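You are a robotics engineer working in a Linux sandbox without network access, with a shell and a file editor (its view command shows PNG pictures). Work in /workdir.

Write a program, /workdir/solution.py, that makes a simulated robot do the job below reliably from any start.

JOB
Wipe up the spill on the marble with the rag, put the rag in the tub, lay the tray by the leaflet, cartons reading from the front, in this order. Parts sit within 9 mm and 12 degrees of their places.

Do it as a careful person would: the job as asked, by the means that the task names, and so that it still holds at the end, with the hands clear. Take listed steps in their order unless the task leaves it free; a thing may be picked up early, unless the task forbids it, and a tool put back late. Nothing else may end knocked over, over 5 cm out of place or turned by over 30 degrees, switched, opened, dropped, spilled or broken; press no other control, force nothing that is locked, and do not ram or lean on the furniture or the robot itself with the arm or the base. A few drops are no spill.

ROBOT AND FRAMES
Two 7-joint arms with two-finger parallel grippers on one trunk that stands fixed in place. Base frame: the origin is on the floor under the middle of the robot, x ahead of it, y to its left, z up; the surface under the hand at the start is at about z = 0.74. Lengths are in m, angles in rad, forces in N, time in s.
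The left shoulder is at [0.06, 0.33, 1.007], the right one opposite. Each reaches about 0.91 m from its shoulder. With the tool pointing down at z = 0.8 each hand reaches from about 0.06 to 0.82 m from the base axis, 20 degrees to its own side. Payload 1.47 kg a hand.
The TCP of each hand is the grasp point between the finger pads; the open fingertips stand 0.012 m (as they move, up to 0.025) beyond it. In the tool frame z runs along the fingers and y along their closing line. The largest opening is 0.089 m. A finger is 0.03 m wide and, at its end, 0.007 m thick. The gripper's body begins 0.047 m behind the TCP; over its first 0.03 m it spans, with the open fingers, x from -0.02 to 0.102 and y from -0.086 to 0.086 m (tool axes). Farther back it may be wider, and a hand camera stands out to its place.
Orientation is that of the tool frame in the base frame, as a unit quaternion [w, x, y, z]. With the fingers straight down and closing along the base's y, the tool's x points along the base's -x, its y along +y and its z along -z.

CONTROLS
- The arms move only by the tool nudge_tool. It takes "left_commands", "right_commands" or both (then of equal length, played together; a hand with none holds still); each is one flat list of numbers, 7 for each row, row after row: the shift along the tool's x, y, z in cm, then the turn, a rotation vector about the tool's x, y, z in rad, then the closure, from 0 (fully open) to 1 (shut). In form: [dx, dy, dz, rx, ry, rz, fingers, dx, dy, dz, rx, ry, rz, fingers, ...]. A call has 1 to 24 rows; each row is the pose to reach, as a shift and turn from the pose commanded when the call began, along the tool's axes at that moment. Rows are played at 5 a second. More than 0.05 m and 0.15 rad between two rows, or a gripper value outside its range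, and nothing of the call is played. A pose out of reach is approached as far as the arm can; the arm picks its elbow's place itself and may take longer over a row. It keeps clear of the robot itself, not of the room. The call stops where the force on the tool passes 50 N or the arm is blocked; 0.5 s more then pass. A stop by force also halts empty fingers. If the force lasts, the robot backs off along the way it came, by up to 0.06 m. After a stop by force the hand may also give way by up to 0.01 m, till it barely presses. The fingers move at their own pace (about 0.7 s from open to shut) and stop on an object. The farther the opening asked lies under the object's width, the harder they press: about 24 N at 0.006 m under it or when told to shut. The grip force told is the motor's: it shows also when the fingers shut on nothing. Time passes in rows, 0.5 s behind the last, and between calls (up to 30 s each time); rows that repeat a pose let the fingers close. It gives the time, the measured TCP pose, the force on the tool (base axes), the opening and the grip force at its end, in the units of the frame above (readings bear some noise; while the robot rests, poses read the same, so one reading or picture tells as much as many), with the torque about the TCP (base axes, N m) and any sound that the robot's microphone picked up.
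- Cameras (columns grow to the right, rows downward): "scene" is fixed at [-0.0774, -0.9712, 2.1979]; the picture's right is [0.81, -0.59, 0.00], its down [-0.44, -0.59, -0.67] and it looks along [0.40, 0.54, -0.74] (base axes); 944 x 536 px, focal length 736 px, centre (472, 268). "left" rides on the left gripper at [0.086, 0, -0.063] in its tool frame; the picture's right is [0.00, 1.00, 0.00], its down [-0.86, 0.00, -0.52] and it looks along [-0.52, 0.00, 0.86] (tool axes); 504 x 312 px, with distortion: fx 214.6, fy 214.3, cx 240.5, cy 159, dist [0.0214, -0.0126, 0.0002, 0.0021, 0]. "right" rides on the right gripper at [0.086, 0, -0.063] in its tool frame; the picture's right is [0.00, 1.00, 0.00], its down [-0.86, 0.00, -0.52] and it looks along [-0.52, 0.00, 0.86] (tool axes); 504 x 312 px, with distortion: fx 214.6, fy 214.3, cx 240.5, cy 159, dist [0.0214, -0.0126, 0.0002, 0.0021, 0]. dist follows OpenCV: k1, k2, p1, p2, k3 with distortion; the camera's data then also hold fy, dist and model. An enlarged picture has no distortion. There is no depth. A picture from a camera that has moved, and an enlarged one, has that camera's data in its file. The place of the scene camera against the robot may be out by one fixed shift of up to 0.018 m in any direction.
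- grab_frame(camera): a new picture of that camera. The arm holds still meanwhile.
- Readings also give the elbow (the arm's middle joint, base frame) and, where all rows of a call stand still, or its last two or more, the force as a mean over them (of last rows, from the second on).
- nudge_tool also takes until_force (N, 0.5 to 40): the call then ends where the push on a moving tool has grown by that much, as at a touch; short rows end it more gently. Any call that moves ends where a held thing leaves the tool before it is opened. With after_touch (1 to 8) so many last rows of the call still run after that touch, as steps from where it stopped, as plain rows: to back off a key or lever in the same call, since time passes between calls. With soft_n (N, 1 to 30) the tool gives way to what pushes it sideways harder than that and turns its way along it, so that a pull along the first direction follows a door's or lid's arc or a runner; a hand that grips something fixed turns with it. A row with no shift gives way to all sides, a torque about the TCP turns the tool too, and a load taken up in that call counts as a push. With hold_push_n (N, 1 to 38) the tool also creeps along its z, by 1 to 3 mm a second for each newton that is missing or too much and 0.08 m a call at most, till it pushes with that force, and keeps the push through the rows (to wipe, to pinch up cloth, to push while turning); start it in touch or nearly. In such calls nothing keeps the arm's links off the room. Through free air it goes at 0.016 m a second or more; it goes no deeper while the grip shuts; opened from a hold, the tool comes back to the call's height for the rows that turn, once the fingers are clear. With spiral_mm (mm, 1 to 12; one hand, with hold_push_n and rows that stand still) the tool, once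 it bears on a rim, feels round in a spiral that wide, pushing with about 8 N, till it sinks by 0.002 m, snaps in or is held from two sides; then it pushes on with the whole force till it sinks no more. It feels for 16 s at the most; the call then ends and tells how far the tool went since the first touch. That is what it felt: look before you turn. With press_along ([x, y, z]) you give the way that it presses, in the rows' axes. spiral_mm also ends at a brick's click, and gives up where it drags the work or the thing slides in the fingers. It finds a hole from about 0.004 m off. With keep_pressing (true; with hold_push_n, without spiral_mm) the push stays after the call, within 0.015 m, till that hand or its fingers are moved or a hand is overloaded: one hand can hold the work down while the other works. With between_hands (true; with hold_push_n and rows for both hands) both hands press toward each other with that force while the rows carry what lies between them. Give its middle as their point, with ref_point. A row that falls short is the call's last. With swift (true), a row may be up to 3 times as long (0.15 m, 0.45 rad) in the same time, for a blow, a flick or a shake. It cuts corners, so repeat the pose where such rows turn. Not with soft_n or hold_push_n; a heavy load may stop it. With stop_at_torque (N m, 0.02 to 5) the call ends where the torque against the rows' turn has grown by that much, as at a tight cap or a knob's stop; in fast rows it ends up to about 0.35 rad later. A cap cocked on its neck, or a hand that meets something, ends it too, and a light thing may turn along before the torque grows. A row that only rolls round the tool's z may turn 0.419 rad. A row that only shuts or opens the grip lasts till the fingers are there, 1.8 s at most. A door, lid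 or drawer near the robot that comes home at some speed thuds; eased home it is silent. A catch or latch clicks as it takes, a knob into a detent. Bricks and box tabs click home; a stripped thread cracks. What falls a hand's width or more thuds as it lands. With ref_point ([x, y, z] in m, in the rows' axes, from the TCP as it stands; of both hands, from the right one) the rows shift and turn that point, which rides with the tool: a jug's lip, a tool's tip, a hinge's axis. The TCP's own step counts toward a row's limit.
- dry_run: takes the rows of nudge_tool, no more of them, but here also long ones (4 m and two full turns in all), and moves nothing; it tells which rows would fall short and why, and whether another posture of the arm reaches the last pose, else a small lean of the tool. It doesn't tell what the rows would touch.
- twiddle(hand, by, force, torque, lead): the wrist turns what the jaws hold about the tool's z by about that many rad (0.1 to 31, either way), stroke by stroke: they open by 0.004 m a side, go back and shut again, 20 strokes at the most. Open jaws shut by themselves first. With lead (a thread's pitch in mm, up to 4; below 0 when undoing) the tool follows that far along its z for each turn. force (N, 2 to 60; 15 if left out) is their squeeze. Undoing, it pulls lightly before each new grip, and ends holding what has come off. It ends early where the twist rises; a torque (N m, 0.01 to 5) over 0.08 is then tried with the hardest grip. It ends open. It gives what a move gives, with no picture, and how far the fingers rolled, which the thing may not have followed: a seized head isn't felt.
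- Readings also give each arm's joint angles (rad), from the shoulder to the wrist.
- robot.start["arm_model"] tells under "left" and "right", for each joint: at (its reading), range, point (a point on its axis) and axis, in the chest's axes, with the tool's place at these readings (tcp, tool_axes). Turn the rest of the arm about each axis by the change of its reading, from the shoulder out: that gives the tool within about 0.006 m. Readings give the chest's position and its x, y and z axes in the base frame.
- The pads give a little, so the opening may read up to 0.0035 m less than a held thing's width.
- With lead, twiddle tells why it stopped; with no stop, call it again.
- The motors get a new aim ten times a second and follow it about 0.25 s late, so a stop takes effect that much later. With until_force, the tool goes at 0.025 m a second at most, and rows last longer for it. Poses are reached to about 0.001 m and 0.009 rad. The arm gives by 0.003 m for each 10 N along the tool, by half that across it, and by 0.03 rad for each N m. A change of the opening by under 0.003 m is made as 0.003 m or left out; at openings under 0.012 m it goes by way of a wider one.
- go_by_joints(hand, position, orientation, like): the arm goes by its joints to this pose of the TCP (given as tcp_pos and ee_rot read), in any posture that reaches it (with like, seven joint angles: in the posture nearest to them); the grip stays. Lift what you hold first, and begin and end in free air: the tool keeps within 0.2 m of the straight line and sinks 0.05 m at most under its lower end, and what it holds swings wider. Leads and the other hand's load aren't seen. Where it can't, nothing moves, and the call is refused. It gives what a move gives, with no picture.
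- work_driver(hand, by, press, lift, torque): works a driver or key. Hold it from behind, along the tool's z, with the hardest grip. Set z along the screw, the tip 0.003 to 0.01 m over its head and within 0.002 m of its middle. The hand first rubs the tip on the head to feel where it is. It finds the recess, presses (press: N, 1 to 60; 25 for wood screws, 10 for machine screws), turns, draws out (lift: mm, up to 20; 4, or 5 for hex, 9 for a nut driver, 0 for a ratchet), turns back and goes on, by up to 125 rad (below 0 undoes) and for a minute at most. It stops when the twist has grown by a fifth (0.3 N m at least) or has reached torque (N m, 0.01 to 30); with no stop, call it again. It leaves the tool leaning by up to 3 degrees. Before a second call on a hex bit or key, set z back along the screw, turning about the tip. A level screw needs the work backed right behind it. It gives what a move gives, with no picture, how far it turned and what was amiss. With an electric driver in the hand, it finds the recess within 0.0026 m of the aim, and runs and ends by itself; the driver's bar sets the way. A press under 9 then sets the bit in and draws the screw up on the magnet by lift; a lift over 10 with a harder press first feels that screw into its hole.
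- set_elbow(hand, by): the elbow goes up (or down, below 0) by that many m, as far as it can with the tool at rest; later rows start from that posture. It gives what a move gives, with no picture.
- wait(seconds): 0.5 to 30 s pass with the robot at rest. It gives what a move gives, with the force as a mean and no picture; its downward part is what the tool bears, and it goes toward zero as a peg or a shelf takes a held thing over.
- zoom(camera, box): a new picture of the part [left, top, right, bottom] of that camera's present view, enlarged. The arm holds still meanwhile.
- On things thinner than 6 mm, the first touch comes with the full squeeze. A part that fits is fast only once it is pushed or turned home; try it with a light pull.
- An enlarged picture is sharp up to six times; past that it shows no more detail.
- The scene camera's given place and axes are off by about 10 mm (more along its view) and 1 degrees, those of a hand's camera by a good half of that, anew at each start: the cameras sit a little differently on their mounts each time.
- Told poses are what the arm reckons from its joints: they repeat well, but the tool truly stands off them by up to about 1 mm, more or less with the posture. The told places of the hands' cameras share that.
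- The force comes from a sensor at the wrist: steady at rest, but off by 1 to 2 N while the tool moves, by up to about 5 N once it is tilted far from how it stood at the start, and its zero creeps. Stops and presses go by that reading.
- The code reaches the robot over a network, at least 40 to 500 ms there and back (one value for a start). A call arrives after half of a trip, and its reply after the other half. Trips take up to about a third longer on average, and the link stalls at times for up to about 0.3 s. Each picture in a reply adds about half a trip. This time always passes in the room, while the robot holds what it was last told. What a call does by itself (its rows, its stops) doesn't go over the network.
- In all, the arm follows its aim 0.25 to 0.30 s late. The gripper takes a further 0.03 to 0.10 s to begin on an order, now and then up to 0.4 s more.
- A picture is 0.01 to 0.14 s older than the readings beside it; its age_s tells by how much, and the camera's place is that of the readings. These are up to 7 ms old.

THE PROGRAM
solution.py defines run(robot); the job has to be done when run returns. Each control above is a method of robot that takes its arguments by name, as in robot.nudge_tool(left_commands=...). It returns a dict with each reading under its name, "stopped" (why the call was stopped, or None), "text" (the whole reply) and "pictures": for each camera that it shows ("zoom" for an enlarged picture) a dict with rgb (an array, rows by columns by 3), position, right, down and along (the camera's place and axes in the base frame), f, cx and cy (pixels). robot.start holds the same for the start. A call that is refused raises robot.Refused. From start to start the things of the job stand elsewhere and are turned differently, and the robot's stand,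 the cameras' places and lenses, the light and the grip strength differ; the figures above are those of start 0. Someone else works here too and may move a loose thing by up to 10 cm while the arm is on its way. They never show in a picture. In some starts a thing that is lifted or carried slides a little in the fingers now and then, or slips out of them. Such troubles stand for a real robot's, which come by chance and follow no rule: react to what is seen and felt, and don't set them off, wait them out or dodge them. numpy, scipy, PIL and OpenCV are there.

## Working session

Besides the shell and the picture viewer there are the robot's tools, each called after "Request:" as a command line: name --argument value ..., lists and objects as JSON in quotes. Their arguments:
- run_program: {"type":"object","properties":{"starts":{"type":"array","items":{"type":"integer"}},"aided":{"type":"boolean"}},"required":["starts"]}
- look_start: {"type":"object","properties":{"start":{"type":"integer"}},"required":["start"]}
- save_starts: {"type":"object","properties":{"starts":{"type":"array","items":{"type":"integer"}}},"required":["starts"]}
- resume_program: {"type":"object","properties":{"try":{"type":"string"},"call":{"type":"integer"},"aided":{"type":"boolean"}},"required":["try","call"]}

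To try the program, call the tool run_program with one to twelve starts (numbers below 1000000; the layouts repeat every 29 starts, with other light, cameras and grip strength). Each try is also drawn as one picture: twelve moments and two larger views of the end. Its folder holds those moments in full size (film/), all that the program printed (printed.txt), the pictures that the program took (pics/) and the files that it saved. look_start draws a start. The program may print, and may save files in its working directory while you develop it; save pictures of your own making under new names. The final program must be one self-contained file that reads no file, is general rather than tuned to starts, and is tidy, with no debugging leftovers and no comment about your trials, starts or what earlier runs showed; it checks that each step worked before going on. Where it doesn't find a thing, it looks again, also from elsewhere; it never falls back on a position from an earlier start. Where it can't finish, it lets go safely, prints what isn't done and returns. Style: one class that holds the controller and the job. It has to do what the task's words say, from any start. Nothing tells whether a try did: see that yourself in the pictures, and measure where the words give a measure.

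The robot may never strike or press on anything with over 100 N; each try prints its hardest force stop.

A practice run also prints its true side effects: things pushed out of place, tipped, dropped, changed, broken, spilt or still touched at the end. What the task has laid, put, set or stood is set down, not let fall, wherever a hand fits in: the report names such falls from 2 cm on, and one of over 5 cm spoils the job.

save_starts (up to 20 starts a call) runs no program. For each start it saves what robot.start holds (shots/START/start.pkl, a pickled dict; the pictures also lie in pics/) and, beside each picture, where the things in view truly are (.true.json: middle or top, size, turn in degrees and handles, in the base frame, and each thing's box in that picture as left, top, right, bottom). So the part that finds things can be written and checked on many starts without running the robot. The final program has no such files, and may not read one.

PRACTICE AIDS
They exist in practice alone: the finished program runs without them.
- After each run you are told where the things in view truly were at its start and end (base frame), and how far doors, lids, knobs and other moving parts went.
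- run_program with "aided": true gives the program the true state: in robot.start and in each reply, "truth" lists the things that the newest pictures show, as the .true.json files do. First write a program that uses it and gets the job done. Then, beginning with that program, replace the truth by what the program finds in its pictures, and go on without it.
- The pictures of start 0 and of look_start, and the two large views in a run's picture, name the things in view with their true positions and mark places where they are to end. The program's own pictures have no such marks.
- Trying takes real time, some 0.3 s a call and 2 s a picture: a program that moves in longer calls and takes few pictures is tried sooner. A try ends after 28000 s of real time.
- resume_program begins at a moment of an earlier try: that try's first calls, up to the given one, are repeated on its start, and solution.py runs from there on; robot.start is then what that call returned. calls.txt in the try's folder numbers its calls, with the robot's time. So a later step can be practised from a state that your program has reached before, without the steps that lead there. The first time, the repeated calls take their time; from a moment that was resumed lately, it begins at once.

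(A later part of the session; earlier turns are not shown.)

```bash
cd /workdir && sed -n 1,400p src/d_job.py
```

```text
class TrayJob:
    """Works the robot and does the job. What goes wrong beyond mending raises RuntimeError."""

    def __init__(self, robot):
        self.robot = robot
        self.state = dict(robot.start)
        self.closure = {hand: 0.0 for hand in SIDE}
        self.mount = {hand: np.zeros(6) for hand in SIDE}
        self.white = {}                 # the marble's colour in each hand's camera
        self.parked = set()
        self.held = None                # the thing in a hand: its hand, name, width and pose in the tool frame
        self.things = {}                # the pose in which each thing was last seen
        self.missed = set()             # things that are no longer where they were last seen
        self.spill = np.zeros((0, 3))   # points of the marble that are wet
        self.spots = block(np.arange(0.40, 0.83, 0.02), np.arange(-0.34, 0.55, 0.02), (TABLE,))
        self.bare = np.zeros(len(self.spots), bool)     # which of the spots were seen to be marble

    # ---- moving

    def call(self, control, **arguments):
        reply = getattr(self.robot, control)(**arguments)
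        self.state.update(reply)
        return reply

    def tool(self, hand):
        matrix = frame(self.state[hand + "_tcp_pos"])
        matrix[:3, :3] = Rotation.from_quat(np.roll(self.state[hand + "_ee_rot"], -1)).as_matrix()
        return matrix

    def pose(self, hand):
        return unwound(hand, tool_pose(self.tool(hand)))

    def opening(self, hand):
        return self.state[hand + "_opening"]

    def play(self, hand, poses, closures=None, **options):
        """Runs the tool through the poses, a row each; gives the reason if it was stopped."""
        closures = closures or [self.closure[hand]] * len(poses)
        self.parked.discard(hand)
        for first in range(0, len(poses), 24):
            inverse, rows = np.linalg.inv(self.tool(hand)), []
            for pose, closure in zip(poses[first:first + 24], closures[first:]):
                change = inverse @ tool_frame(pose)
                rows += [*change[:3, 3] * 100, *Rotation.from_matrix(change[:3, :3]).as_rotvec(), closure]
            self.closure[hand] = rows[-1]
            stopped = self.call("nudge_tool", **{hand + "_commands": [float(x) for x in rows]}, **options)["stopped"]
            if stopped:
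                return stopped
        return None

    def glide(self, hand, corners, step=0.04, turn=0.11, **options):
        """Goes straight from corner to corner, easing into each; gives the reason if it was stopped."""
        poses = [self.pose(hand)]
        for corner in corners:
            corner = unwound(hand, corner)
            if abs(corner - poses[-1]).max() > 2e-4:
                leg = between(poses[-1], corner, step, turn)
                poses += [(poses[-1] + leg[0]) / 2] + leg[:-1] + [0.8 * corner + 0.2 * ([poses[-1]] + leg)[-2], corner]
        while len(poses) > 1:
            stopped = self.play(hand, poses[1:23], **options)
            if stopped:
                return stopped
            if len(poses) > 23 and self.miss(hand, poses[22]) > 0.008:
                return "out of reach"
            poses = poses[22:]
        return None

    def miss(self, hand, pose):
        """How far the tool is from a pose; a turn counts by what it does 0.1 m away."""
        change = np.linalg.inv(self.tool(hand)) @ tool_frame(pose)
        return max(np.linalg.norm(change[:3, 3]), 0.1 * Rotation.from_matrix(change[:3, :3]).magnitude())

    def swing(self, hand, pose):
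        """Goes to a pose high over the table by the joints, into the posture with the elbow up; False if refused."""
        side, azimuth = SIDE[hand], bearing(hand, pose)
        like = [-side * azimuth, 0.2, 0, 1.8, 0, 1.1, side * wrap(pose[3] - azimuth - PI)]
        turn = np.roll(Rotation.from_matrix(tool_frame(pose)[:3, :3]).as_quat(), 1)
        self.parked.discard(hand)
        try:
            self.call("go_by_joints", hand=hand, position=pose[:3].tolist(), orientation=turn.tolist(),
                      like=[float(q) for q in like])
        except self.robot.Refused:
            return False
        return self.miss(hand, pose) < 0.005

    def station(self, hand, pose):
        """Goes to a pose high over the table."""
        if not self.swing(hand, pose):
            self.glide(hand, [pose])

    def park(self, hand):
        if hand not in self.parked:
            self.travel(hand, np.array([0.38, 0.48 * SIDE[hand], 1.06, PI, 0.0]), alone=False)
            self.parked.add(hand)

    def obstacles(self, *left_out):
        return {name: pose for name, pose in self.things.items()
                if name not in left_out and not (self.held and name == self.held.name)}

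    def hand_points(self, hand):
        """Points on the hand and on what it holds, in the tool frame."""
        points = gripper_points(self.opening(hand))
        if self.held and self.held.hand == hand:
            points = np.r_[points, self.held.points]
        return points

    def travel(self, hand, goal, alone=True):
        """Takes the tool to a pose, clear of all things and with the other arm out of the way."""
        if alone:
            self.park("left" if hand == "right" else "right")
        for attempt in range(3):
            route = find_route(hand, self.pose(hand), goal, self.hand_points(hand), self.obstacles())
            if route is None or attempt == 2:
                if self.held:
                    break
                self.glide(hand, [raised(self.pose(hand), max(0.0, 0.95 - self.pose(hand)[2]))])
                self.station(hand, np.array([0.42, 0.25 * SIDE[hand], 1.05, PI, 0.0]))
                route = find_route(hand, self.pose(hand), goal, self.hand_points(hand), self.obstacles()) or []
            stopped = self.glide(hand, route, step=0.03 if self.held else 0.04)
            if self.held and not self.holding():
                raise RuntimeError(f"the {self.held.name} slipped out of the hand")
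            if not stopped and 0.0015 < self.miss(hand, goal) < 0.02:
                self.glide(hand, [goal])
            if self.miss(hand, goal) < 0.004:
                return
        raise RuntimeError(f"the {hand} hand found no way to {np.round(goal[:3], 2)}")

    def jaws(self, hand, opening):
        self.play(hand, [self.pose(hand)], [float(np.clip(1 - opening / WIDEST, 0, 1))])

    def lower(self, hand, pose, force=3.0, step=0.003):
        """Goes gently to a pose below the tool; True if something was touched on the way."""
        return bool(self.play(hand, between(self.pose(hand), unwound(hand, pose), step), until_force=force))

    def rise(self, hand, by):
        return self.glide(hand, [raised(self.pose(hand), by)], step=0.025)

    def holding(self):
        return self.opening(self.held.hand) > self.held.least

    def let_go(self):
        """Sets down what is in the hand right where it is, and lifts the hand off it."""
        if self.held:
            hand = self.held.hand
            if self.holding():
                self.lower(hand, raised(self.pose(hand), TABLE + 0.02 - self.pose(hand)[2]), step=0.004)
            self.jaws(hand, self.held.width + (0.04 if self.held.name == "rag" else 0.008))
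            self.missed.add(self.held.name)
            self.things[self.held.name] = resting(self.held.name, self.pose(hand), yaw_of(self.tool(hand) @ self.held.pose))
            self.held = None
            self.rise(hand, 0.09)

    # ---- seeing

    def develop(self, hand, picture):
        """Makes a view of a picture: the camera's mount corrected, the fingers masked out, the colours added."""
        view = remount(straighten(picture), self.mount[hand])
        view.hand = hand
        margin = max(2, round(view.f / 100))
        for piece in finger_blocks(self.opening(hand)):
            view.valid &= ~morph(painted(view, apply(self.tool(hand), piece)), cv2.MORPH_DILATE, margin)
        if self.held and self.held.name == "rag":
            view.valid &= ~morph(colour_mask(add_colours(view, self.white[hand]), "rag", 2), cv2.MORPH_DILATE, margin + 2)
        return add_colours(view, self.white[hand]) if hand in self.white else view

    def snap(self, hand):
        return self.develop(hand, self.call("grab_frame", camera=hand)["pictures"][hand])

    def zoom(self, view, points):
        """An enlarged view round these points, by the camera that took the view and has not moved since."""
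        pixels, size = project(view, points), np.array(view.rgb.shape[1::-1])
        part = max((np.ptp(pixels, axis=0) * 1.35 + 16) / size)
        if part > 0.8:
            return view
        box = size * max(part, 0.25)
        corner = np.clip((pixels.min(0) + pixels.max(0) - box) / 2, 0, size - box)
        reply = self.call("zoom", camera=view.hand, box=[int(v) for v in (*corner, *corner + box)])
        return self.develop(view.hand, reply["pictures"]["zoom"])

    def within(self, name, xy, margin=0.0):
        """Whether a spot lies within the footprint of a thing."""
        if name not in self.things:
            return False
        x, y, _ = apply(np.linalg.inv(self.things[name]), (xy[0], xy[1], self.things[name][2, 3]))
        return footprint_distance(KIND[name], x, y) < margin

    def floor_at(self, xy):
        return TABLE + TRAY_FLOOR * (self.within("tray", xy) or self.within("tub", xy))

    def on_table(self, view, point):
        """False for a point off the working part of the table, or one that is only a picture on the leaflet."""
        if "leaflet" in self.things:
            line = np.linspace(view.position, point, 60)
            if distance("leaflet", self.things["leaflet"], line).min() < -0.005:
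                return False
        return 0.28 < point[0] < 1.05 and -0.65 < point[1] < 0.8

    def sightings(self, view, name, least):
        """The poses in which a view may show a thing, as (pose, agreement), best first."""
        found = []
        if KIND[name] in LOGO and name in self.things and share_seen(view, extent(name, self.things[name])) > 0.5:
            found.append(sight_carton(view, name, self.things[name]))
        for level in range(3):
            found += [sighting for sighting in SIGHT[KIND[name]](view, name, level, self.floor_at)
                      if self.on_table(view, sighting[0][:3, 3])]
            if any(agreement > 0.93 for _, agreement in found):
                break
        found = sorted((sighting for sighting in found if sighting[1] > least), key=lambda sighting: -sighting[1])
        return [s for k, s in enumerate(found) if all(gap(s[0], better[0]) > 0.03 for better in found[:k])]

    def locate(self, view, name):
        """Measures a thing in an enlarged part of the view and notes its pose; False if it isn't plain to see."""
        guesses = [pose for pose, _ in self.sightings(view, name, 0.45)[:2]]
        known = self.things.get(name)
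        if known is not None and name not in self.missed and all(gap(known, guess) > 0.02 for guess in guesses):
            guesses.append(known)
        for guess in guesses:
            if share_seen(view, extent(name, guess)) < 0.75:
                continue
            close = self.zoom(view, extent(name, guess))
            for pose, _ in self.sightings(close, name, 0.84):
                if share_seen(close, extent(name, pose)) < (0.75 if name in ("tray", "tub") else 0.9):
                    continue
                if KIND[name] in LOGO:
                    pose = read_print(close, name, pose)
                elif name == "tray":
                    ahead = FRONT if known is None else yaw_of(known)
                    pose = resting(name, pose[:2, 3], ahead + wrap(yaw_of(pose) - ahead, PI))
                if pose is not None:
                    self.things[name] = pose
                    self.missed.discard(name)
                    return True
        return False

    def backing(self, view, name, pose=None):
        """The part of a thing's outline, as far as it is in view, that shows its colour."""
        area = painted(view, apply(self.things[name] if pose is None else pose, HULL[KIND[name]])) & view.valid
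        return colour_mask(view, name, 2)[area].mean() if area.sum() > 20 else 1.0

    def refresh(self, view, *left_out):
        """Notices the things in a view that are no longer where they were."""
        for name, known in self.obstacles("leaflet", *left_out).items():
            slack = {"rag": 0.025}.get(name, 0.008) + 0.015 * np.linalg.norm(known[:3, 3] - view.position)
            seen = [pose for pose, _ in self.sightings(view, name, 0.8) if share_seen(view, extent(name, pose)) > 0.85]
            if seen and all(gap(pose, known) > slack for pose in seen) and self.locate(view, name):
                continue
            if not seen and share_seen(view, extent(name, known)) > 0.9 and self.backing(view, name) < 0.05:
                self.missed.add(name)

    def views_of(self, target, reach, hand=None):
        """Takes a hand's camera to one place after another from which it sees a point; yields the views."""
        hands = [self.held.hand] if self.held else [hand] if hand else sorted(
            SIDE, key=lambda h: np.linalg.norm(target - SHOULDER[h]) + 0.15 * (h in self.parked))
        for hand in hands:
            for pose in viewpoints(hand, np.asarray(target), reach, 0.6 if self.held else 0.0):
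                tools = frames([pose])
                points = carried(tools, self.hand_points(hand))
                if (np.isfinite(strain(hand, tools)[0]) and points[..., 2].min() > TABLE + 0.075
                        and clearance(points, self.obstacles())[0] > 0.025):
                    self.travel(hand, pose)
                    if not self.held and self.opening(hand) < 0.08:
                        self.jaws(hand, WIDEST)
                    yield self.snap(hand)

    def look_at(self, name, hand=None, tries=4):
        """Looks for a thing where it was last seen, from several sides if need be; gives the view that showed it."""
        reach = 0.36 if self.held else {"tray": 0.32, "tub": 0.3, "long": 0.27, "rag": 0.27}.get(KIND[name], 0.24)
        for view in itertools.islice(self.views_of(self.things[name][:3, 3], reach, hand), tries):
            self.refresh(view, name)
            if self.locate(view, name):
                return view
        return None

    def find(self, name, hand=None):
        """Measures a thing anew, searching the whole table if it has to; gives the view that showed it."""
        view = self.look_at(name, hand) if name in self.things else None
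        if view:
            return view
        for y, x in itertools.product((0.1, 0.4, -0.25), (0.5, 0.72)):
            for view in itertools.islice(self.views_of(np.array([x, y, TABLE]), 0.42), 2):
                if self.locate(view, name):
                    return self.look_at(name, hand) or view
        raise RuntimeError(f"the {name} is nowhere to be seen")

    def find_missed(self):
        for name in sorted(self.missed):
            if name in self.missed:
                self.find(name)

    def survey(self):
        """Sets up both hands' cameras on the marble and finds all things."""
        self.station("right", np.array([0.38, -0.48, 1.06, PI, 0.0]))
        self.parked.add("right")
        views = []
        for hand, y in (("left", 0.25), ("right", -0.2)):
            self.park("left" if hand == "right" else "right")
            views += self.set_up_camera(hand, y)
            if "leaflet" not in self.things:
                self.look_for_leaflet(views, hand, y)
            for name in KIND:
                if name not in self.things and name != "leaflet":
                    self.locate(views[-1], name)
        for view in views:
            self.bare |= sample(morph(view.valid & (view.saturation < 0.08) & (view.shade > 0.6), cv2.MORPH_ERODE, 3),
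                                project(view, self.spots)) > 0.9
        for name in KIND.keys() - self.things.keys():
            hints = [(agreement * share_seen(view, extent(name, pose)), pose)
                     for view in views for pose, agreement in self.sightings(view, name, 0.3)]
            if hints:
                self.things[name] = max(hints, key=lambda hint: hint[0])[1]
            self.missed.add(name)
        self.find_missed()
        self.spill = max((self.wet_points(view, 0.4, largest=True) for view in views), key=len)

    def view_from(self, hand, camera, yaw, lean):
        pose = np.array([0, 0, 0, yaw, lean], float)
        pose[:3] = camera - apply(tool_frame(pose), CAMERA)
        self.station(hand, pose)
        return self.snap(hand)

    def set_up_camera(self, hand, y):
        """Learns how a hand's camera sits and how it shows colours; gives the views that it took for that."""
        views = []
        for stations in (((0.45, 0, 1.06, 0.5), (0.46, -0.1, 1.1, 1), (0.46, 0.12, 1.1, 1), (0.45, 0, 1.06, 1.5)),
                         ((0.42, 0.08, 1.04, 1.25), (0.42, -0.08, 1.04, 0.75))):
            views += [self.view_from(hand, (x, y + dy, z), turn * PI, 0.3) for x, dy, z, turn in stations]
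            views.append(self.view_from(hand, (0.7, y, 1.2), PI, 0.55))
            white = marble_colour(views)
            mount, left_over = calibrate([add_colours(view, white) for view in views], (0.5, y))
            if left_over < 0.0006:
                self.mount[hand], self.white[hand] = mount, white
                return [remount(view, mount) for view in views]
        raise RuntimeError(f"the {hand} camera's pictures of the marble do not agree")

    def look_for_leaflet(self, views, hand, y):
        for shift in (-0.2, 0.15, None):
            pose = find_leaflet(views[-1:])
            if pose is not None:
                self.things["leaflet"] = pose
                return
            if shift is None:
                raise RuntimeError("the leaflet is nowhere to be seen")
            views.append(self.view_from(hand, (0.62, y + shift, 1.2), PI, 0.8))

    def wet_points(self, view, saturation, largest=False):
        """Points of the marble, 4 mm apart, that a view shows in the spill's colour."""
        hue, spread, _ = COLOUR["spill"]
        mask = view.valid & (abs(wrap(view.hue - hue, 360)) < spread + 4) & (view.saturation > saturation)
        for name, pose in self.obstacles("leaflet").items():
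            mask &= ~morph(painted(view, extent(name, pose)), cv2.MORPH_DILATE, 1 + int(4 * millimetre(view, pose)))
        found = []
        for blob in blobs(morph(mask, cv2.MORPH_OPEN, 1), 12):
            points = np.unique(np.round(unproject(view, pixels_of(filled(blob)), TABLE) / 0.004), axis=0) * 0.004
            if self.on_table(view, points.mean(0)) and np.ptp(points, axis=0).max() < 0.25:
                found.append(points)
        if largest:
            found = sorted(found, key=len)[-1:]
        return np.concatenate(found + [np.zeros((0, 3))])

    # ---- moving things

    def plan(self, name, start, goals, things):
        """The best hand and grip to take a thing from start to one of the goals; None if there is none."""
        best = None
        for hand in SIDE:
            taking, picks = grip_costs(hand, name, start, things)
            taking += [grip.cost + 0.5 * (hand in self.parked) for grip in GRIPS[KIND[name]]]
            for goal in goals if np.isfinite(taking).any() else ():
                leaving, places = grip_costs(hand, name, goal, things)
                k = (taking + leaving).argmin()
                if taking[k] + leaving[k] < (best.cost if best else np.inf):
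                    best = SimpleNamespace(cost=taking[k] + leaving[k], hand=hand, grip=GRIPS[KIND[name]][k],
                                           pick=picks[k], place=places[k], goal=goal)
        return best

    def free_spots(self, name, keep_out):
        """Spots of dry marble with room for a thing and the fingers, away from the points in keep_out."""
        room = np.full(len(self.spots), 0.15)
        for other, pose in self.obstacles(name).items():
            x, y, _ = apply(np.linalg.inv(frame(pose[:3, 3], yaw_of(pose))), self.spots).T
            room = np.minimum(room, footprint_distance(KIND[other], x, y) - 0.03 * (other == "leaflet" or lying(pose)))
        for point in np.r_[keep_out, self.spill[::5]]:
            room = np.minimum(room, np.linalg.norm(self.spots[:, :2] - point[:2], axis=1))
        room -= np.linalg.norm(SIZE[KIND[name]][:2]) / 2
        free = self.bare & (room > 0.025)
        return self.spots[free], room[free]

    def plan_aside(self, name, goal, keep_out):
        """A plan that sets a thing on a free spot, if it can be on one from where it then gets to its goal."""
        start, things = self.things[name], self.obstacles(name)
        spots, room = self.free_spots(name, keep_out)
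        costs = (np.linalg.norm(spots[:, :2] - start[:2, 3], axis=1) + np.linalg.norm(spots[:, :2] - goal[:2, 3], axis=1)
                 + 2 * np.linalg.norm(spots[:, :2] - (0.45, 0.05), axis=1) - 5 * np.minimum(room, 0.06))
        tried, plans = [], []
        for spot in spots[np.argsort(costs)]:
            if len(tried) < 8 and all(np.linalg.norm(spot - other) > 0.06 for other in tried):
                tried.append(spot)
                yaws = (0,) if KIND[name] == "bottle" else np.arange(8) * PI / 4
```

```bash
cd /workdir && sed -n 400,800p src/d_job.py; cat dev/spy.py; cat dev/rl.py
```

```text
                yaws = (0,) if KIND[name] == "bottle" else np.arange(8) * PI / 4
                stops = [(resting(name, spot, yaw), 0) for yaw in yaws]
                if lying(start):
                    stops += [(frame((*spot[:2], TABLE + 0.0115), yaw, PI / 2), 20) for yaw in np.arange(4) * PI / 2]
                for stop, extra in stops:
                    first = self.plan(name, start, [stop], things)
                    if first and lying(stop):
                        second = self.plan(name, stop, [resting(name, spot)], things)
                    else:
                        second = first and self.plan(name, stop, [goal], things)
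                    if first:
                        plans.append((first.cost + extra + (second.cost if second else 30) + 0.3 * len(tried), first))
                if plans and min(cost for cost, _ in plans) < 8:
                    break
        return min(plans, key=lambda plan: plan[0])[1] if plans else None

    def in_the_way(self, name, goal):
        """A loose part that lies on a thing's goal, or keeps the fingers from the thing or the goal."""
        others = [other for other in self.obstacles(name) if other in PLACES]
        for other in others:
            if distance(other, self.things[other], rim_points(name, goal, 0.004)).min() < 0.003 or gap(goal, self.things[other]) < 0.02:
                return other
        for pose in (self.things[name], goal):
            def approachable(*gone):
                return any(np.isfinite(grip_costs(hand, name, pose, self.obstacles(name, *gone))[0]).any() for hand in SIDE)
            if not approachable():
                near = sorted(others, key=lambda other: distance(other, self.things[other], rim_points(name, pose)).min())
                return next((other for other in near[:4] if approachable(other)), near[0])
        return None

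    def pick(self, name, plan):
        """Takes a thing as planned; False if it isn't there or isn't caught."""
        hand, grip, before = plan.hand, plan.grip, self.things[name]
        self.travel(hand, raised(plan.pick, 0.09))
        view = self.snap(hand)
        self.refresh(view, name)
        if not self.locate(view, name) and self.backing(view, name) < 0.3:
            return False
        now = self.things[name]
        turned = 0 if KIND[name] == "bottle" and not lying(now) else wrap(yaw_of(now) - yaw_of(before))
        if gap(now, before) > 0.006 or abs(turned) > 0.1 or lying(now) != lying(before):
            return False
        shift = frame(now[:3, 3], turned) @ frame(-before[:3, 3])
        grasp = tool_pose(shift @ tool_frame(plan.pick))
        sides = np.arange(0.0025, 0.0086, 0.0005)
        room = [clearance(carried(frames([grasp]), gripper_points(grip.width + 2 * side)), self.obstacles(name))[0]
                for side in sides]
        self.jaws(hand, grip.width + 2 * sides[np.argmax(np.minimum(sides, room))])
        top = extent(name, now)[:, 2].max() + tip_length(grip.width) + 0.015 * np.sin(abs(grasp[4])) + 0.006
        self.glide(hand, [raised(grasp, top - grasp[2])], step=0.02)
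        if self.backing(self.snap(hand), name) < 0.3 or self.lower(hand, grasp, force=4, step=0.004):
            self.rise(hand, 0.09)
            return False
        self.jaws(hand, max(0.0, grip.width - 0.008))
        if abs(self.opening(hand) - grip.width + 0.001) > 0.004:
            self.jaws(hand, max(self.opening(hand), grip.width) + 0.008)
            self.rise(hand, 0.09)
            return False
        inside = np.linalg.inv(grip.tool)
        self.held = SimpleNamespace(hand=hand, name=name, width=grip.width, least=grip.width - 0.0055, pose=inside,
                                    points=rim_points(name, inside))
        return True

    def put(self, plan):
        """Carries the thing in the hand to the plan's goal and sets it down there."""
        hand, name, place = plan.hand, self.held.name, plan.place
        self.rise(hand, 0.035)
        self.snap(hand)
        self.travel(hand, raised(place, 0.032))
        self.snap(hand)
        self.glide(hand, [raised(place, 0.02)], step=0.02)
        self.lower(hand, raised(place, 0.004), step=0.004) or self.lower(hand, raised(place, -0.008), step=0.0015)
        self.snap(hand)
        self.jaws(hand, self.held.width + 0.005)
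        self.things[name], self.held = plan.goal, None
        self.rise(hand, 0.08)

    def carry_out(self, name, plan):
        """Moves a thing as planned and sees where it ends; a thing that slips is looked for."""
        try:
            if self.pick(name, plan):
                self.put(plan)
        except RuntimeError as trouble:
            print(trouble)
            self.let_go()
        self.find(name)

    def place_of(self, name):
        tray = self.things["tray"]
        return resting(name, apply(tray, (*PLACES[name], 0)), yaw_of(tray), TABLE + TRAY_FLOOR)

    def sits(self, name, shift, turn):
        pose, place = self.things[name], self.place_of(name)
        straight = KIND[name] == "bottle" or abs(wrap(yaw_of(pose) - yaw_of(place))) < np.radians(turn)
        return name not in self.missed and gap(pose, place) < shift and straight and not lying(pose)

    def set_aside(self, name, keep_out):
        """Moves a part to a free spot, away from the points in keep_out."""
        self.find(name)
        for _ in range(4):
            plan = self.plan_aside(name, self.place_of(name), keep_out)
            if plan is None:
                break
            self.carry_out(name, plan)
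            if gap(self.things[name], plan.goal) < 0.015:
                return
        raise RuntimeError(f"the {name} could not be moved out of the way")

    def lay(self, name):
        """Brings a part to its place on the tray."""
        self.find_missed()
        self.find(name)
        for attempt in range(10):
            if self.sits(name, *((0.004, 4) if attempt < 4 else (0.007, 9))):
                return
            self.find_missed()
            goal = self.place_of(name)
            blocker = self.in_the_way(name, goal)
            if blocker:
                self.set_aside(blocker, np.r_[rim_points(name, goal), rim_points(name, self.things[name])])
                self.find(name)
                continue
            plan = (not lying(self.things[name]) and self.plan(name, self.things[name], [goal], self.obstacles(name))
                    or self.plan_aside(name, goal, np.zeros((0, 3))))
            if plan is None:
                break
            self.carry_out(name, plan)
        raise RuntimeError(f"the {name} could not be brought to its place")

    # ---- the rag

    def take_rag(self):
        """Pinches the rag up by its middle."""
        for _ in range(4):
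            self.find("rag")
            rag, things = self.things["rag"], self.obstacles("rag")
            hand = min(SIDE, key=lambda h: np.linalg.norm(rag[:3, 3] - SHOULDER[h]))
            yaw = PI + wrap(yaw_of(rag), PI / 2)
            poses = [np.array([rag[0, 3] + dx, rag[1, 3] + dy, TABLE + 0.02, yaw + turn, lean])
                     for lean, (dx, dy), turn in itertools.product((0, 0.25), ((0, 0), (0.02, 0), (-0.02, 0), (0, 0.02), (0, -0.02)),
                                                                   (0, PI / 2, -PI / 2))]
            tools = frames(poses)
            can = np.isfinite(strain(hand, tools)) & (clearance(carried(tools, gripper_points(0.075)), things) > 0.006)
            pose = poses[can.argmax()]
            self.travel(hand, raised(pose, 0.1))
            self.jaws(hand, 0.075)
            if self.backing(self.snap(hand), "rag") < 0.5:
                continue
            self.glide(hand, [raised(pose, 0.035)], step=0.02)
            self.lower(hand, raised(pose, -0.008), force=4, step=0.004)
            self.play(hand, [self.pose(hand)] * 6, hold_push_n=6)
            self.play(hand, [self.pose(hand)] * 10, list(np.minimum(np.linspace(0.25, 1.35, 10), 1)), hold_push_n=6)
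            self.held = SimpleNamespace(hand=hand, name="rag", width=0.02, least=0.002, pose=np.eye(4),
                                        points=block(np.linspace(-0.07, 0.07, 9), np.linspace(-0.055, 0.055, 7), (0.0, 0.04, 0.08)))
            self.rise(hand, 0.12)
            if self.holding():
                return
            self.let_go()
        raise RuntimeError("the rag could not be picked up")

    def look_at_spill(self, saturation):
        """Measures what there is of the spill; the view must show all of where it was."""
        middle = (self.spill.min(0) + self.spill.max(0)) / 2
        area = middle + circle(np.linalg.norm(self.spill - middle, axis=1).max() + 0.025, 0)
        for view in self.views_of(middle, 0.36 if self.held else 0.28):
            if share_seen(view, area) > 0.98:
                self.refresh(view)
                points = self.wet_points(self.zoom(view, area), saturation)
                return points[np.linalg.norm(points - middle, axis=1) < 0.12]
        raise RuntimeError("the spill can't be seen from anywhere")

    def rub(self, points):
        """Wipes twice over these points, in lanes side by side, with the rag in the hand."""
        hand = self.held.hand
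        low, high = points[:, 0].min(), points[:, 0].max()
        lanes = max(2, int(np.ceil((high - low) / 0.028)))
        track = []
        for k, x in enumerate(low + (np.arange(lanes) + 0.5) * (high - low) / lanes):
            near = points[abs(points[:, 0] - x) < max(0.022, abs(points[:, 0] - x).min() + 0.001), 1]
            ys = np.arange(near.min() - 0.008, near.max() + 0.014, 0.012)
            poses = np.array([(x, y, TABLE + 0.03, PI, 0) for y in ys[::(-1) ** k]])
            room = clearance(carried(frames(poses), gripper_points(0.02)), self.obstacles())
            track += list(poses[room >= min(0.015, room.max())])
        self.travel(hand, raised(track[0], 0.1))
        self.glide(hand, [raised(track[0], 0.03)], step=0.02)
        self.lower(hand, raised(track[0], -0.005), force=4, step=0.004)
        track += track[::-1]
        track = [pose for a, b in zip(track, track[1:]) for pose in between(a, b, 0.015)]
        for first in range(0, len(track), 24):
            height = self.pose(hand)[2]
            self.play(hand, [raised(pose, height - pose[2]) for pose in track[first:first + 24]], hold_push_n=8)
            if not self.holding():
                raise RuntimeError("the rag slipped out of the hand")
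        self.rise(hand, 0.1)

    def clear_for_wiping(self):
        """Moves the parts that the rag could brush against."""
        for _ in range(2 * len(PLACES)):
            self.find_missed()
            zone = np.concatenate([self.spill[::3] + shift for shift in block((-0.04, 0.04), (-0.03, 0.03), (0,))])
            near = [name for name in PLACES if distance(name, self.things[name], zone).min() < 0.035]
            if not near:
                return
            self.set_aside(near[0], np.r_[zone[::4], self.tray_sweep()])

    def wipe(self):
        if not len(self.spill):
            raise RuntimeError("the spill is nowhere to be seen")
        self.clear_for_wiping()
        self.spill = wet = self.look_at_spill(0.25)
        for _ in range(7):
            try:
                if not self.held:
                    self.clear_for_wiping()
                    self.take_rag()
                self.rub(wet)
                wet = self.look_at_spill(0.13)
            except RuntimeError as trouble:
                print(trouble)
                self.let_go()
            if len(wet) < 3:
                self.spill = np.zeros((0, 3))
                return
        raise RuntimeError("the marble is still wet")

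    def rag_in_tub(self):
        return self.within("tub", self.things["rag"][:2, 3], -0.04) and "rag" not in self.missed

    def stow_rag(self):
        for _ in range(4):
            try:
                if not self.held:
                    self.take_rag()
                hand = self.held.hand
                self.find("tub", hand)
                tub = self.things["tub"]
                poses = [tool_pose(frame((*tub[:2, 3], TABLE + 0.02), yaw_of(tub) + turn, PI + lean) @ frame((0, 0, -0.025)))
                         for lean, turn in itertools.product((0, 0.2, 0.4, 0.6), np.arange(4) * PI / 2)]
                costs = strain(hand, frames([raised(pose, 0.12) for pose in poses])) + [pose[4] for pose in poses]
                pose = poses[costs.argmin()]
                self.travel(hand, raised(pose, 0.11))
                self.glide(hand, [raised(pose, 0.03)], step=0.015)
                self.lower(hand, raised(pose, -0.015), step=0.004)
            except RuntimeError as trouble:
                print(trouble)
            self.let_go()
            self.find("rag")
            if self.rag_in_tub():
                return
        raise RuntimeError("the rag could not be put in the tub")

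    # ---- the tray

    def tray_skew(self):
        return wrap(yaw_of(self.things["tray"]) - FRONT, PI)

    def tray_sweep(self):
        """Points round the room that the tray needs to be turned square, if it isn't."""
        if abs(self.tray_skew()) < SKEW:
            return np.zeros((0, 3))
        return self.things["tray"][:3, 3] + np.r_[circle(0.16, 0), circle(0.12, 0)]

    def plan_tray(self):
        """How to slide the tray square to the robot: the cheapest way, with the parts that must first be moved."""
        tray, things = self.things["tray"], self.obstacles("tray", "rag")
        feet = {name: rim_points(name, pose, 0.02) for name, pose in things.items()}
        start = np.array([*tray[:2, 3], yaw_of(tray)])

        def room(track, points):
            x, y = np.moveaxis(points[None, :, :2] - track[:, None, :2], -1, 0)
            c, s = np.cos(track[:, 2:]), np.sin(track[:, 2:])
            return footprint_distance("tray", c * x + s * y, c * y - s * x).min(1)

        ways = []
        turns = [turn for turn in -self.tray_skew() + np.array([0, PI, -PI]) if abs(turn) < 2.0]
        for (dx, dy, turn), shift_first in itertools.product(block(*[np.arange(-6, 7) * 0.015] * 2, turns), (False, True)):
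            end = start + (dx, dy, turn)
            corners = [start, start + (dx, dy, 0), end] if shift_first else [start, end]
            track = np.concatenate([np.linspace(a, b, 14) for a, b in zip(corners, corners[1:])])
            if track[:, 0].min() < min(0.49, start[0]) or end[0] > 0.66:
                continue
            rooms = {name: room(track, points) for name, points in feet.items()}
            blockers = [name for name, r in rooms.items() if r.min() < min(0.008, r[0] - 0.001)]
            tight = sum(max(0.0, 0.025 - r[-1]) for name, r in rooms.items() if name not in blockers)
            if all(name in PLACES for name in blockers):
                cost = 5 * len(blockers) + 20 * np.hypot(dx, dy) + abs(turn) + 60 * tight + 8 * np.hypot(*end[:2] - (0.56, 0.1))
                ways.append((cost, corners, track, blockers))
        for _, corners, track, blockers in sorted(ways, key=lambda way: way[0])[:40]:
            poses = np.array([resting("tray", step, step[2]) for step in track])
            others, best = self.obstacles("tray", *blockers), (np.inf,)
            for hand, grip in itertools.product(SIDE, GRIPS["tray"]):
                tools = poses @ grip.tool
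                cost = grip.cost + max(strain(hand, tools).max(), strain(hand, frame((0, 0, 0.09)) @ tools).max())
                if cost < best[0] and clearance(carried(tools, gripper_points(0.022)), others).min() > 0.003:
                    best = (cost, hand, grip)
            if len(best) > 1:
                return SimpleNamespace(hand=best[1], grip=best[2], pick=tool_pose(tray @ best[2].tool), track=poses,
                                       blockers=blockers)
        return None

    def square_tray(self):
        """Turns the tray, if need be, so that a long side faces the robot and is its front."""
        for _ in range(8):
            self.find_missed()
            self.find("tray")
            plan = self.plan_tray() if abs(self.tray_skew()) > SKEW else None
            if plan is None:
                break
            if plan.blockers:
                self.set_aside(plan.blockers[0], np.concatenate([rim_points("tray", pose, 0.04) for pose in plan.track[::3]]))
            elif self.pick("tray", plan):
                self.slide_tray(plan)
        if abs(self.tray_skew()) > PI / 4:
            raise RuntimeError("the tray could not be turned to face the front")
        self.things["tray"] = resting("tray", self.things["tray"][:2, 3], FRONT + self.tray_skew())

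    def slide_tray(self, plan):
        poses = [self.pose(plan.hand)]
        for pose in plan.track:
            poses += between(poses[-1], unwound(plan.hand, tool_pose(pose @ plan.grip.tool)), 0.015, 0.08)
        self.play(plan.hand, poses[1:])
        tray = self.tool(plan.hand) @ self.held.pose
        self.things["tray"], self.held = resting("tray", tray[:2, 3], yaw_of(tray)), None
        self.jaws(plan.hand, 0.018)
        self.rise(plan.hand, 0.09)

    def lay_tray(self):
        """Lays the parts in the leaflet's order, then looks the whole over and mends what is amiss."""
        self.square_tray()
        amiss = list(PLACES)
        for _ in range(4):
            for name in amiss:
                self.lay(name)
                print(f"the {name} is in its place")
            view = self.find("tray")
            for name in PLACES:
                if not self.locate(view, name):
                    self.find(name)
            amiss = [name for name in PLACES if not self.sits(name, 0.007, 9)]
            if not amiss:
                return
        raise RuntimeError("still out of place: " + ", ".join(amiss))

    def run(self):
        steps = [("finding the things", self.survey), ("wiping up the spill", self.wipe),
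                 ("putting the rag in the tub", self.stow_rag), ("laying the tray", self.lay_tray)]
        try:
            while steps:
                steps[0][1]()
                print("done:", steps.pop(0)[0])
        except (RuntimeError, self.robot.Refused) as trouble:
            print(f"stopped, because {trouble}; not done:", ", ".join(title for title, _ in steps))
        try:
            self.let_go()
            for hand in SIDE:
                self.park(hand)
        except (RuntimeError, self.robot.Refused) as trouble:
            print(f"the hands are not parked, because {trouble}")


def run(robot):
    TrayJob(robot).run()


# ======== development wrapper ========
import pickle, time as _time, traceback
_TN = {'tray': 'guest tray', 'tub': 'tub', 'rag': 'rag', 'leaflet': 'leaflet'}
def _tn(n): return _TN.get(n, n + (' bottle' if KIND[n] == 'bottle' else ' carton'))
class Spy(TrayJob):
    def __init__(self, robot):
        super().__init__(robot); self.truth = {}; self.n = 0; self.log = []; self.t0 = _time.time()
        self.note(self.state)
    def note(self, reply):
        for t in reply.get('truth') or []: self.truth[t['name']] = t
    def say(self, *a):
        print('[%d %.0fs r%.0f]' % (self.n, self.state['time_s'], _time.time() - self.t0), *a, file=self.__dict__.setdefault('fh', open('spy.txt', 'w')) if 'fh' not in self.__dict__ else self.fh, flush=True)
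    def call(self, control, **a):
        try: r = super().call(control, **a)
        except self.robot.Refused as e:
            self.say('REFUSED', control, str(e)[:150]); raise
        self.n += 1; self.note(r)
        if self.n > LIMIT: raise KeyboardInterrupt('too many calls')
        if r.get('stopped') and 'until_force' not in a: self.say('STOP', r['stopped'])
        if 'sound' in r['text'].lower() or 'thud' in r['text']: self.say('SOUND', [l for l in r['text'].split('\n') if 'ound' in l or 'thud' in l])
        if control in ('grab_frame', 'zoom'):
            h = a['camera']; p = dict(list(r['pictures'].values())[0]); p.pop('rgb')
            self.log.append(dict(n=self.n, pic=p, hand=h, tool=self.tool(h), opening=self.opening(h), truth=dict(self.truth), things=dict(self.things),
                                 held=self.held and dict(vars(self.held)), where=[f.name for f in traceback.extract_stack()[-9:-1]]))
        return r
    def err(self, name, pose=None):
        t = self.truth.get(_tn(name)); pose = self.things[name] if pose is None else pose
        if not t: return 'at %s %.0f' % (pose[:3, 3].round(3), np.degrees(yaw_of(pose)))
        c = np.array(t.get('centre', t.get('top')))
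        y = np.degrees(wrap(yaw_of(pose) - np.radians(t.get('yaw', 0)), PI if name in ('tray', 'tub') else 2 * PI)) if KIND[name] not in ('bottle', 'rag') else 0
        return 'at %s err %s %.1f tilt %s%s' % (pose[:2, 3].round(3), ((pose[:2, 3] - c[:2]) * 1000).round(1), y, t.get('tilt'), ' LYING' if lying(pose) else '')
    def locate(self, view, name):
        ok = super().locate(view, name)
        self.say('  locate', view.hand, name, self.err(name) if ok else 'NO'); return ok
    def set_up_camera(self, hand, y):
        r = super().set_up_camera(hand, y); self.say('camera', hand, len(r), (self.mount[hand] * 1000).round(1), self.white[hand].round()); return r
    def look_for_leaflet(self, *a):
        super().look_for_leaflet(*a); self.say('leaflet', self.err('leaflet'))
    def pick(self, name, plan):
        self.say('pick', name, plan.hand, plan.pick.round(3), '->', getattr(plan, 'place', np.zeros(0)).round(3), 'cost %.1f' % getattr(plan, 'cost', 0))
        ok = super().pick(name, plan); self.say('  picked', ok, self.opening(plan.hand), self.state[plan.hand + '_joint angles']); return ok
    def lower(self, hand, pose, force=3.0, step=0.003):
        r = super().lower(hand, pose, force, step)
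        if r: self.say('  touch %.1f above aim' % ((self.pose(hand)[2] - pose[2]) * 1000), 'z %.4f' % self.pose(hand)[2], self.state[hand + '_wrist_force'])
        return r
    def look_at_spill(self, s):
        r = super().look_at_spill(s); self.say('spill', len(r), (r.min(0).round(3), r.max(0).round(3)) if len(r) else ''); return r
    def find(self, name, hand=None):
        self.say(' find', name, 'missed' if name in self.missed else ''); return super().find(name, hand)
    def swing(self, hand, pose):
        self.say('  swing', hand); return super().swing(hand, pose)
    def wipe(self):
        if WIPE: super().wipe()
    def stow_rag(self):
        if WIPE: super().stow_rag()
    def lay_tray(self):
        if LAY: super().lay_tray()
    def report(self):
        tr = self.truth.get('guest tray')
        if not tr: return
        out = []
        yaw = FRONT + wrap(np.radians(tr['yaw']) - FRONT, PI); T = resting('tray', tr['centre'], yaw)
        for n, xy in PLACES.items():
            t = self.truth.get(_tn(n))
            if t:
                d = (apply(np.linalg.inv(T), t['centre'])[:2] - xy) * 1000
                out.append('%s %.0f,%.0f %s t%s' % (n[:6], *d, '' if KIND[n] == 'bottle' else '%.0f' % np.degrees(wrap(np.radians(t['yaw']) - yaw)), t['tilt']))
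        print('TRUE', tr['yaw'], ' | '.join(out))
def run(robot):
    job = Spy(robot)
    try: job.run()
    except KeyboardInterrupt as e: print('ABORT', e)
    finally:
        job.report(); print('calls', job.n, 'pics', len(job.log), 'sim', job.state['time_s'], 'real %.0f' % (_time.time() - job.t0))
        pickle.dump(dict(log=job.log, mount=job.mount, white=job.white), open('log.pkl', 'wb'))
"""replay of logged pictures: load(run) -> list of entries with .view()"""
import sys,pickle,glob,cv2,numpy as np
sys.path.insert(0,'/workdir/dev')
import sol
from sol import *
_TN = {'tray': 'guest tray', 'tub': 'tub', 'rag': 'rag', 'leaflet': 'leaflet'}
def tn(n): return _TN.get(n, n + (' bottle' if KIND[n] == 'bottle' else ' carton'))
def tpose(e,n):
    t=e['truth'].get(tn(n))
    if t:
        c=t.get('centre',t.get('top')); p=resting(n,c,np.radians(t.get('yaw',0)))
        if n in PLACES: p[2,3]=c[2]
        return p
class R:
    start={}
def load(run):
    d=glob.glob('/workdir/runs/'+run)[0]; L=pickle.load(open(d+'/log.pkl','rb')); out={}
    F=sorted([f for f in glob.glob(d+'/pics/*.png') if '/000_' not in f],key=lambda f:int(f.split('/')[-1].split('_')[0]))
    assert len(F)==len(L['log']),(len(F),len(L['log']))
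    for e,f in zip(L['log'],F):
        e['file']=f; e['L']=L; e['run']=d.split('/')[-1]; out[e['n']]=e
    return out
def job(e):
    j=TrayJob(R); j.mount=e['L']['mount']; j.white=e['L']['white']; j.things=dict(e['things']); h=e['hand']
    j.state={h+'_tcp_pos':e['tool'][:3,3],h+'_ee_rot':np.roll(Rotation.from_matrix(e['tool'][:3,:3]).as_quat(),1),h+'_opening':e['opening']}
    j.held=e['held'] and SimpleNamespace(**e['held'])
    v=j.develop(h,dict(e['pic'],rgb=cv2.imread(e['file'])[...,::-1].copy()))
    return j,v
def sheet(ims,cols,w=400,f='/workdir/tmp/a.png'):
    ims=[cv2.resize(i,(w,int(w*0.62)),interpolation=cv2.INTER_AREA) for i in ims]
    while len(ims)%cols: ims.append(ims[0]*0)
    cv2.imwrite(f,np.vstack([np.hstack(ims[i:i+cols]) for i in range(0,len(ims),cols)])[...,::-1])
def draw(im,v,pts,col): cv2.polylines(im,[np.round(outline(v,pts)*16).astype(np.int32)],True,col,1,cv2.LINE_AA,4)
def text(im,s,y=16): cv2.putText(im,s,(4,y),0,0.55,(0,0,0),3); cv2.putText(im,s,(4,y),0,0.55,(255,255,0),1)
if __name__=='__main__':
    # rl.py run name n n n ... : pictures with the sightings of name ('-' for none)
    ims=[]
    for a in sys.argv[1:]:
        run,name,ns=a.split(':'); E=load(run); name=[k for k in KIND if k.startswith(name)] if name else None
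        for n in ns.split(','):
            e=E[int(n)]; j,v=job(e); im=(255*(v.rgb/255.)**0.8).astype(np.uint8); s=''
            cv2.drawContours(im,cv2.findContours((~v.valid).astype(np.uint8),cv2.RETR_LIST,cv2.CHAIN_APPROX_NONE)[0],-1,(120,0,0),1)
            if name:
                k=name[0]
                cv2.drawContours(im,cv2.findContours(colour_mask(v,k,0).astype(np.uint8),cv2.RETR_LIST,cv2.CHAIN_APPROX_NONE)[0],-1,(0,200,255),1)
                for p,ag in j.sightings(v,k,0.1)[:2]:
                    draw(im,v,extent(k,p),(255,0,0)); s+=' %.2f/%.2f'%(ag,share_seen(v,extent(k,p)))
                    if KIND[k] in LOGO: s+='P' if read_print(v,k,p) is not None else 'x'
            text(im,n+s); ims.append(im)
    sheet(ims,4)
```

View /workdir/start0/pics/000_scene.png

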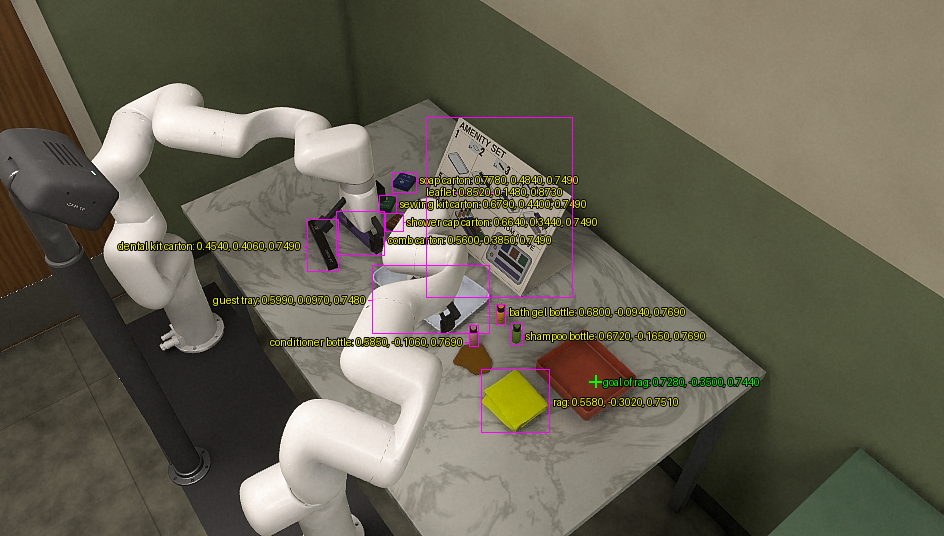

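```bash
cd /workdir; ls runs | tail -20; ls runs/013_start1; head -60 runs/013_start1/spy.txt
```

```text
010_start41
010_start52
010_start63
011_start0
011_start14
011_start16
011_start19
011_start2
011_start21
011_start24
011_start8
012_start0
012_start1
012_start9
013_start0
013_start1
013_start14
013_start21
013_start8
013_start9
calls.txt
film
film.png
log.pkl
pics
printed.txt
solution.py
spy.txt
[0 0s r0]   swing right
[1 3s r3]   swing left
[3 5s r5]   swing left
[5 9s r8]   swing left
[7 11s r10]   swing left
[9 14s r13]   swing left
[11 18s r17] camera left 5 [ 0.4  4.6  5.1 -4.9 -1.7 -5.4] [133. 134. 132.]
[11 18s r17] leaflet at [0.921 0.189] err [2. 1.] 0.3 tilt 0
[12 18s r19]   locate left tray at [0.617 0.201] err [ 0.1 -0.5] -0.4 tilt 0
[12 18s r19]   locate left tub NO
[13 18s r19]   locate left rag at [ 0.557 -0.203] err [-1.5 -0.9] 0.0 tilt None
[13 18s r19]   locate left dental kit NO
[14 18s r20]   locate left comb NO
[15 18s r21]   locate left sewing kit at [0.758 0.432] err [ 1.1 -1.1] -0.6 tilt 0
[16 18s r21]   locate left shower cap at [0.675 0.413] err [ 0.7 -0.9] 0.1 tilt 0
[17 18s r22]   locate left soap at [0.755 0.557] err [ 1.1 -1.8] 0.4 tilt 0
[18 18s r23]   locate left bath gel at [ 0.723 -0.007] err [-0.4 -3.4] 0.0 tilt 0
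[19 18s r24]   locate left conditioner at [0.755 0.034] err [-0.5 -3.1] 0.0 tilt 0
[20 18s r25]   locate left shampoo at [0.771 0.228] err [ 0.6 -1.4] 0.0 tilt 0
[21 26s r26]   swing right
[23 30s r29]   swing right
[25 33s r32]   swing right
[27 35s r33]   swing right
[29 39s r36]   swing right
[31 43s r40] camera right 5 [ 1.1  4.1  3.4  1.9 -8.3  3.6] [141. 142. 145.]
[32 43s r42]   locate right tub at [ 0.727 -0.251] err [-1.1 -1.2] -0.1 tilt 0
[33 43s r43]   locate right dental kit NO
[33 43s r43]   locate right comb NO
[33 43s r44]  find comb missed
[37 52s r50]   locate left comb at [0.573 0.535] err [ 1.1 -1.3] -0.1 tilt 0
[37 52s r50]  find dental kit missed
[40 55s r53]   locate left dental kit at [0.441 0.469] err [ 0.7 -0.6] 0.3 tilt 0
[40 55s r53]  find tray 
[43 58s r57]   locate left tray at [0.618 0.2  ] err [ 0.6 -1.7] -0.0 tilt 0
[43 58s r57]  find dental kit 
[47 64s r61]   locate left dental kit at [0.441 0.469] err [ 0.7 -0.6] 0.3 tilt 0
[47 64s r61] pick dental kit left [ 0.434  0.456  0.77  -2.072 -0.   ] -> [ 0.611  0.163  0.773 -1.519 -0.   ] cost 0.4
[49 67s r64]   locate left dental kit NO
[54 75s r69]   picked True 0.0276 [-0.115, 0.157, -0.202, 2.52, 0.082, 0.473, 0.681]
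[61 85s r79]   touch 8.8 above aim z 0.7738 [0.2, -0.1, 0.8]
[64 88s r81]  find dental kit 
[68 94s r87]   locate left dental kit at [0.611 0.178] err [-0.5 -1.1] -0.0 tilt 0
[68 94s r87]  find comb 
[71 98s r91]   locate left comb at [0.573 0.535] err [ 1.1 -1.3] -0.1 tilt 0
[71 98s r91] pick comb left [ 0.566  0.548  0.77   2.058 -0.   ] -> [ 0.563  0.19   0.773  1.622 -0.   ] cost 2.0
[73 103s r95]   locate left comb NO
[78 110s r99]   picked True 0.0273 [-0.288, 0.546, -0.126, 1.904, 0.099, 0.698, -1.555]
[86 121s r109]   touch 8.5 above aim z 0.7735 [0.1, 0.0, 0.7]
[89 125s r112]  find comb 
[93 130s r117]   locate left comb at [0.561 0.175] err [ 0.3 -1.4] 0.2 tilt 0
[93 130s r117]  find sewing kit 
[97 134s r123]   locate left sewing kit at [0.758 0.432] err [ 1.1 -1.1] -0.6 tilt 0
[97 134s r123] pick sewing kit left [0.753 0.434 0.771 2.765 0.25 ] -> [ 0.661  0.113  0.774 -3.09   0.25 ] cost 0.3
[100 138s r127]   locate left sewing kit at [0.757 0.432] err [ 0.1 -0.7] -0.3 tilt 0
[105 146s r132]   picked True 0.0513 [-0.241, 0.88, 0.087, 1.386, 0.099, 0.663, -0.641]
[113 157s r144]   touch 9.0 above aim z 0.7745 [-0.2, -0.7, 0.5]
[116 160s r147]  find sewing kit 
[120 164s r151]   locate left sewing kit at [0.667 0.113] err [-0.  -1.8] -0.0 tilt 0
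[120 164s r151]  find shower cap 
[123 167s r155]   locate left shower cap at [0.674 0.413] err [ 0.2 -1.3] 0.1 tilt 0
```

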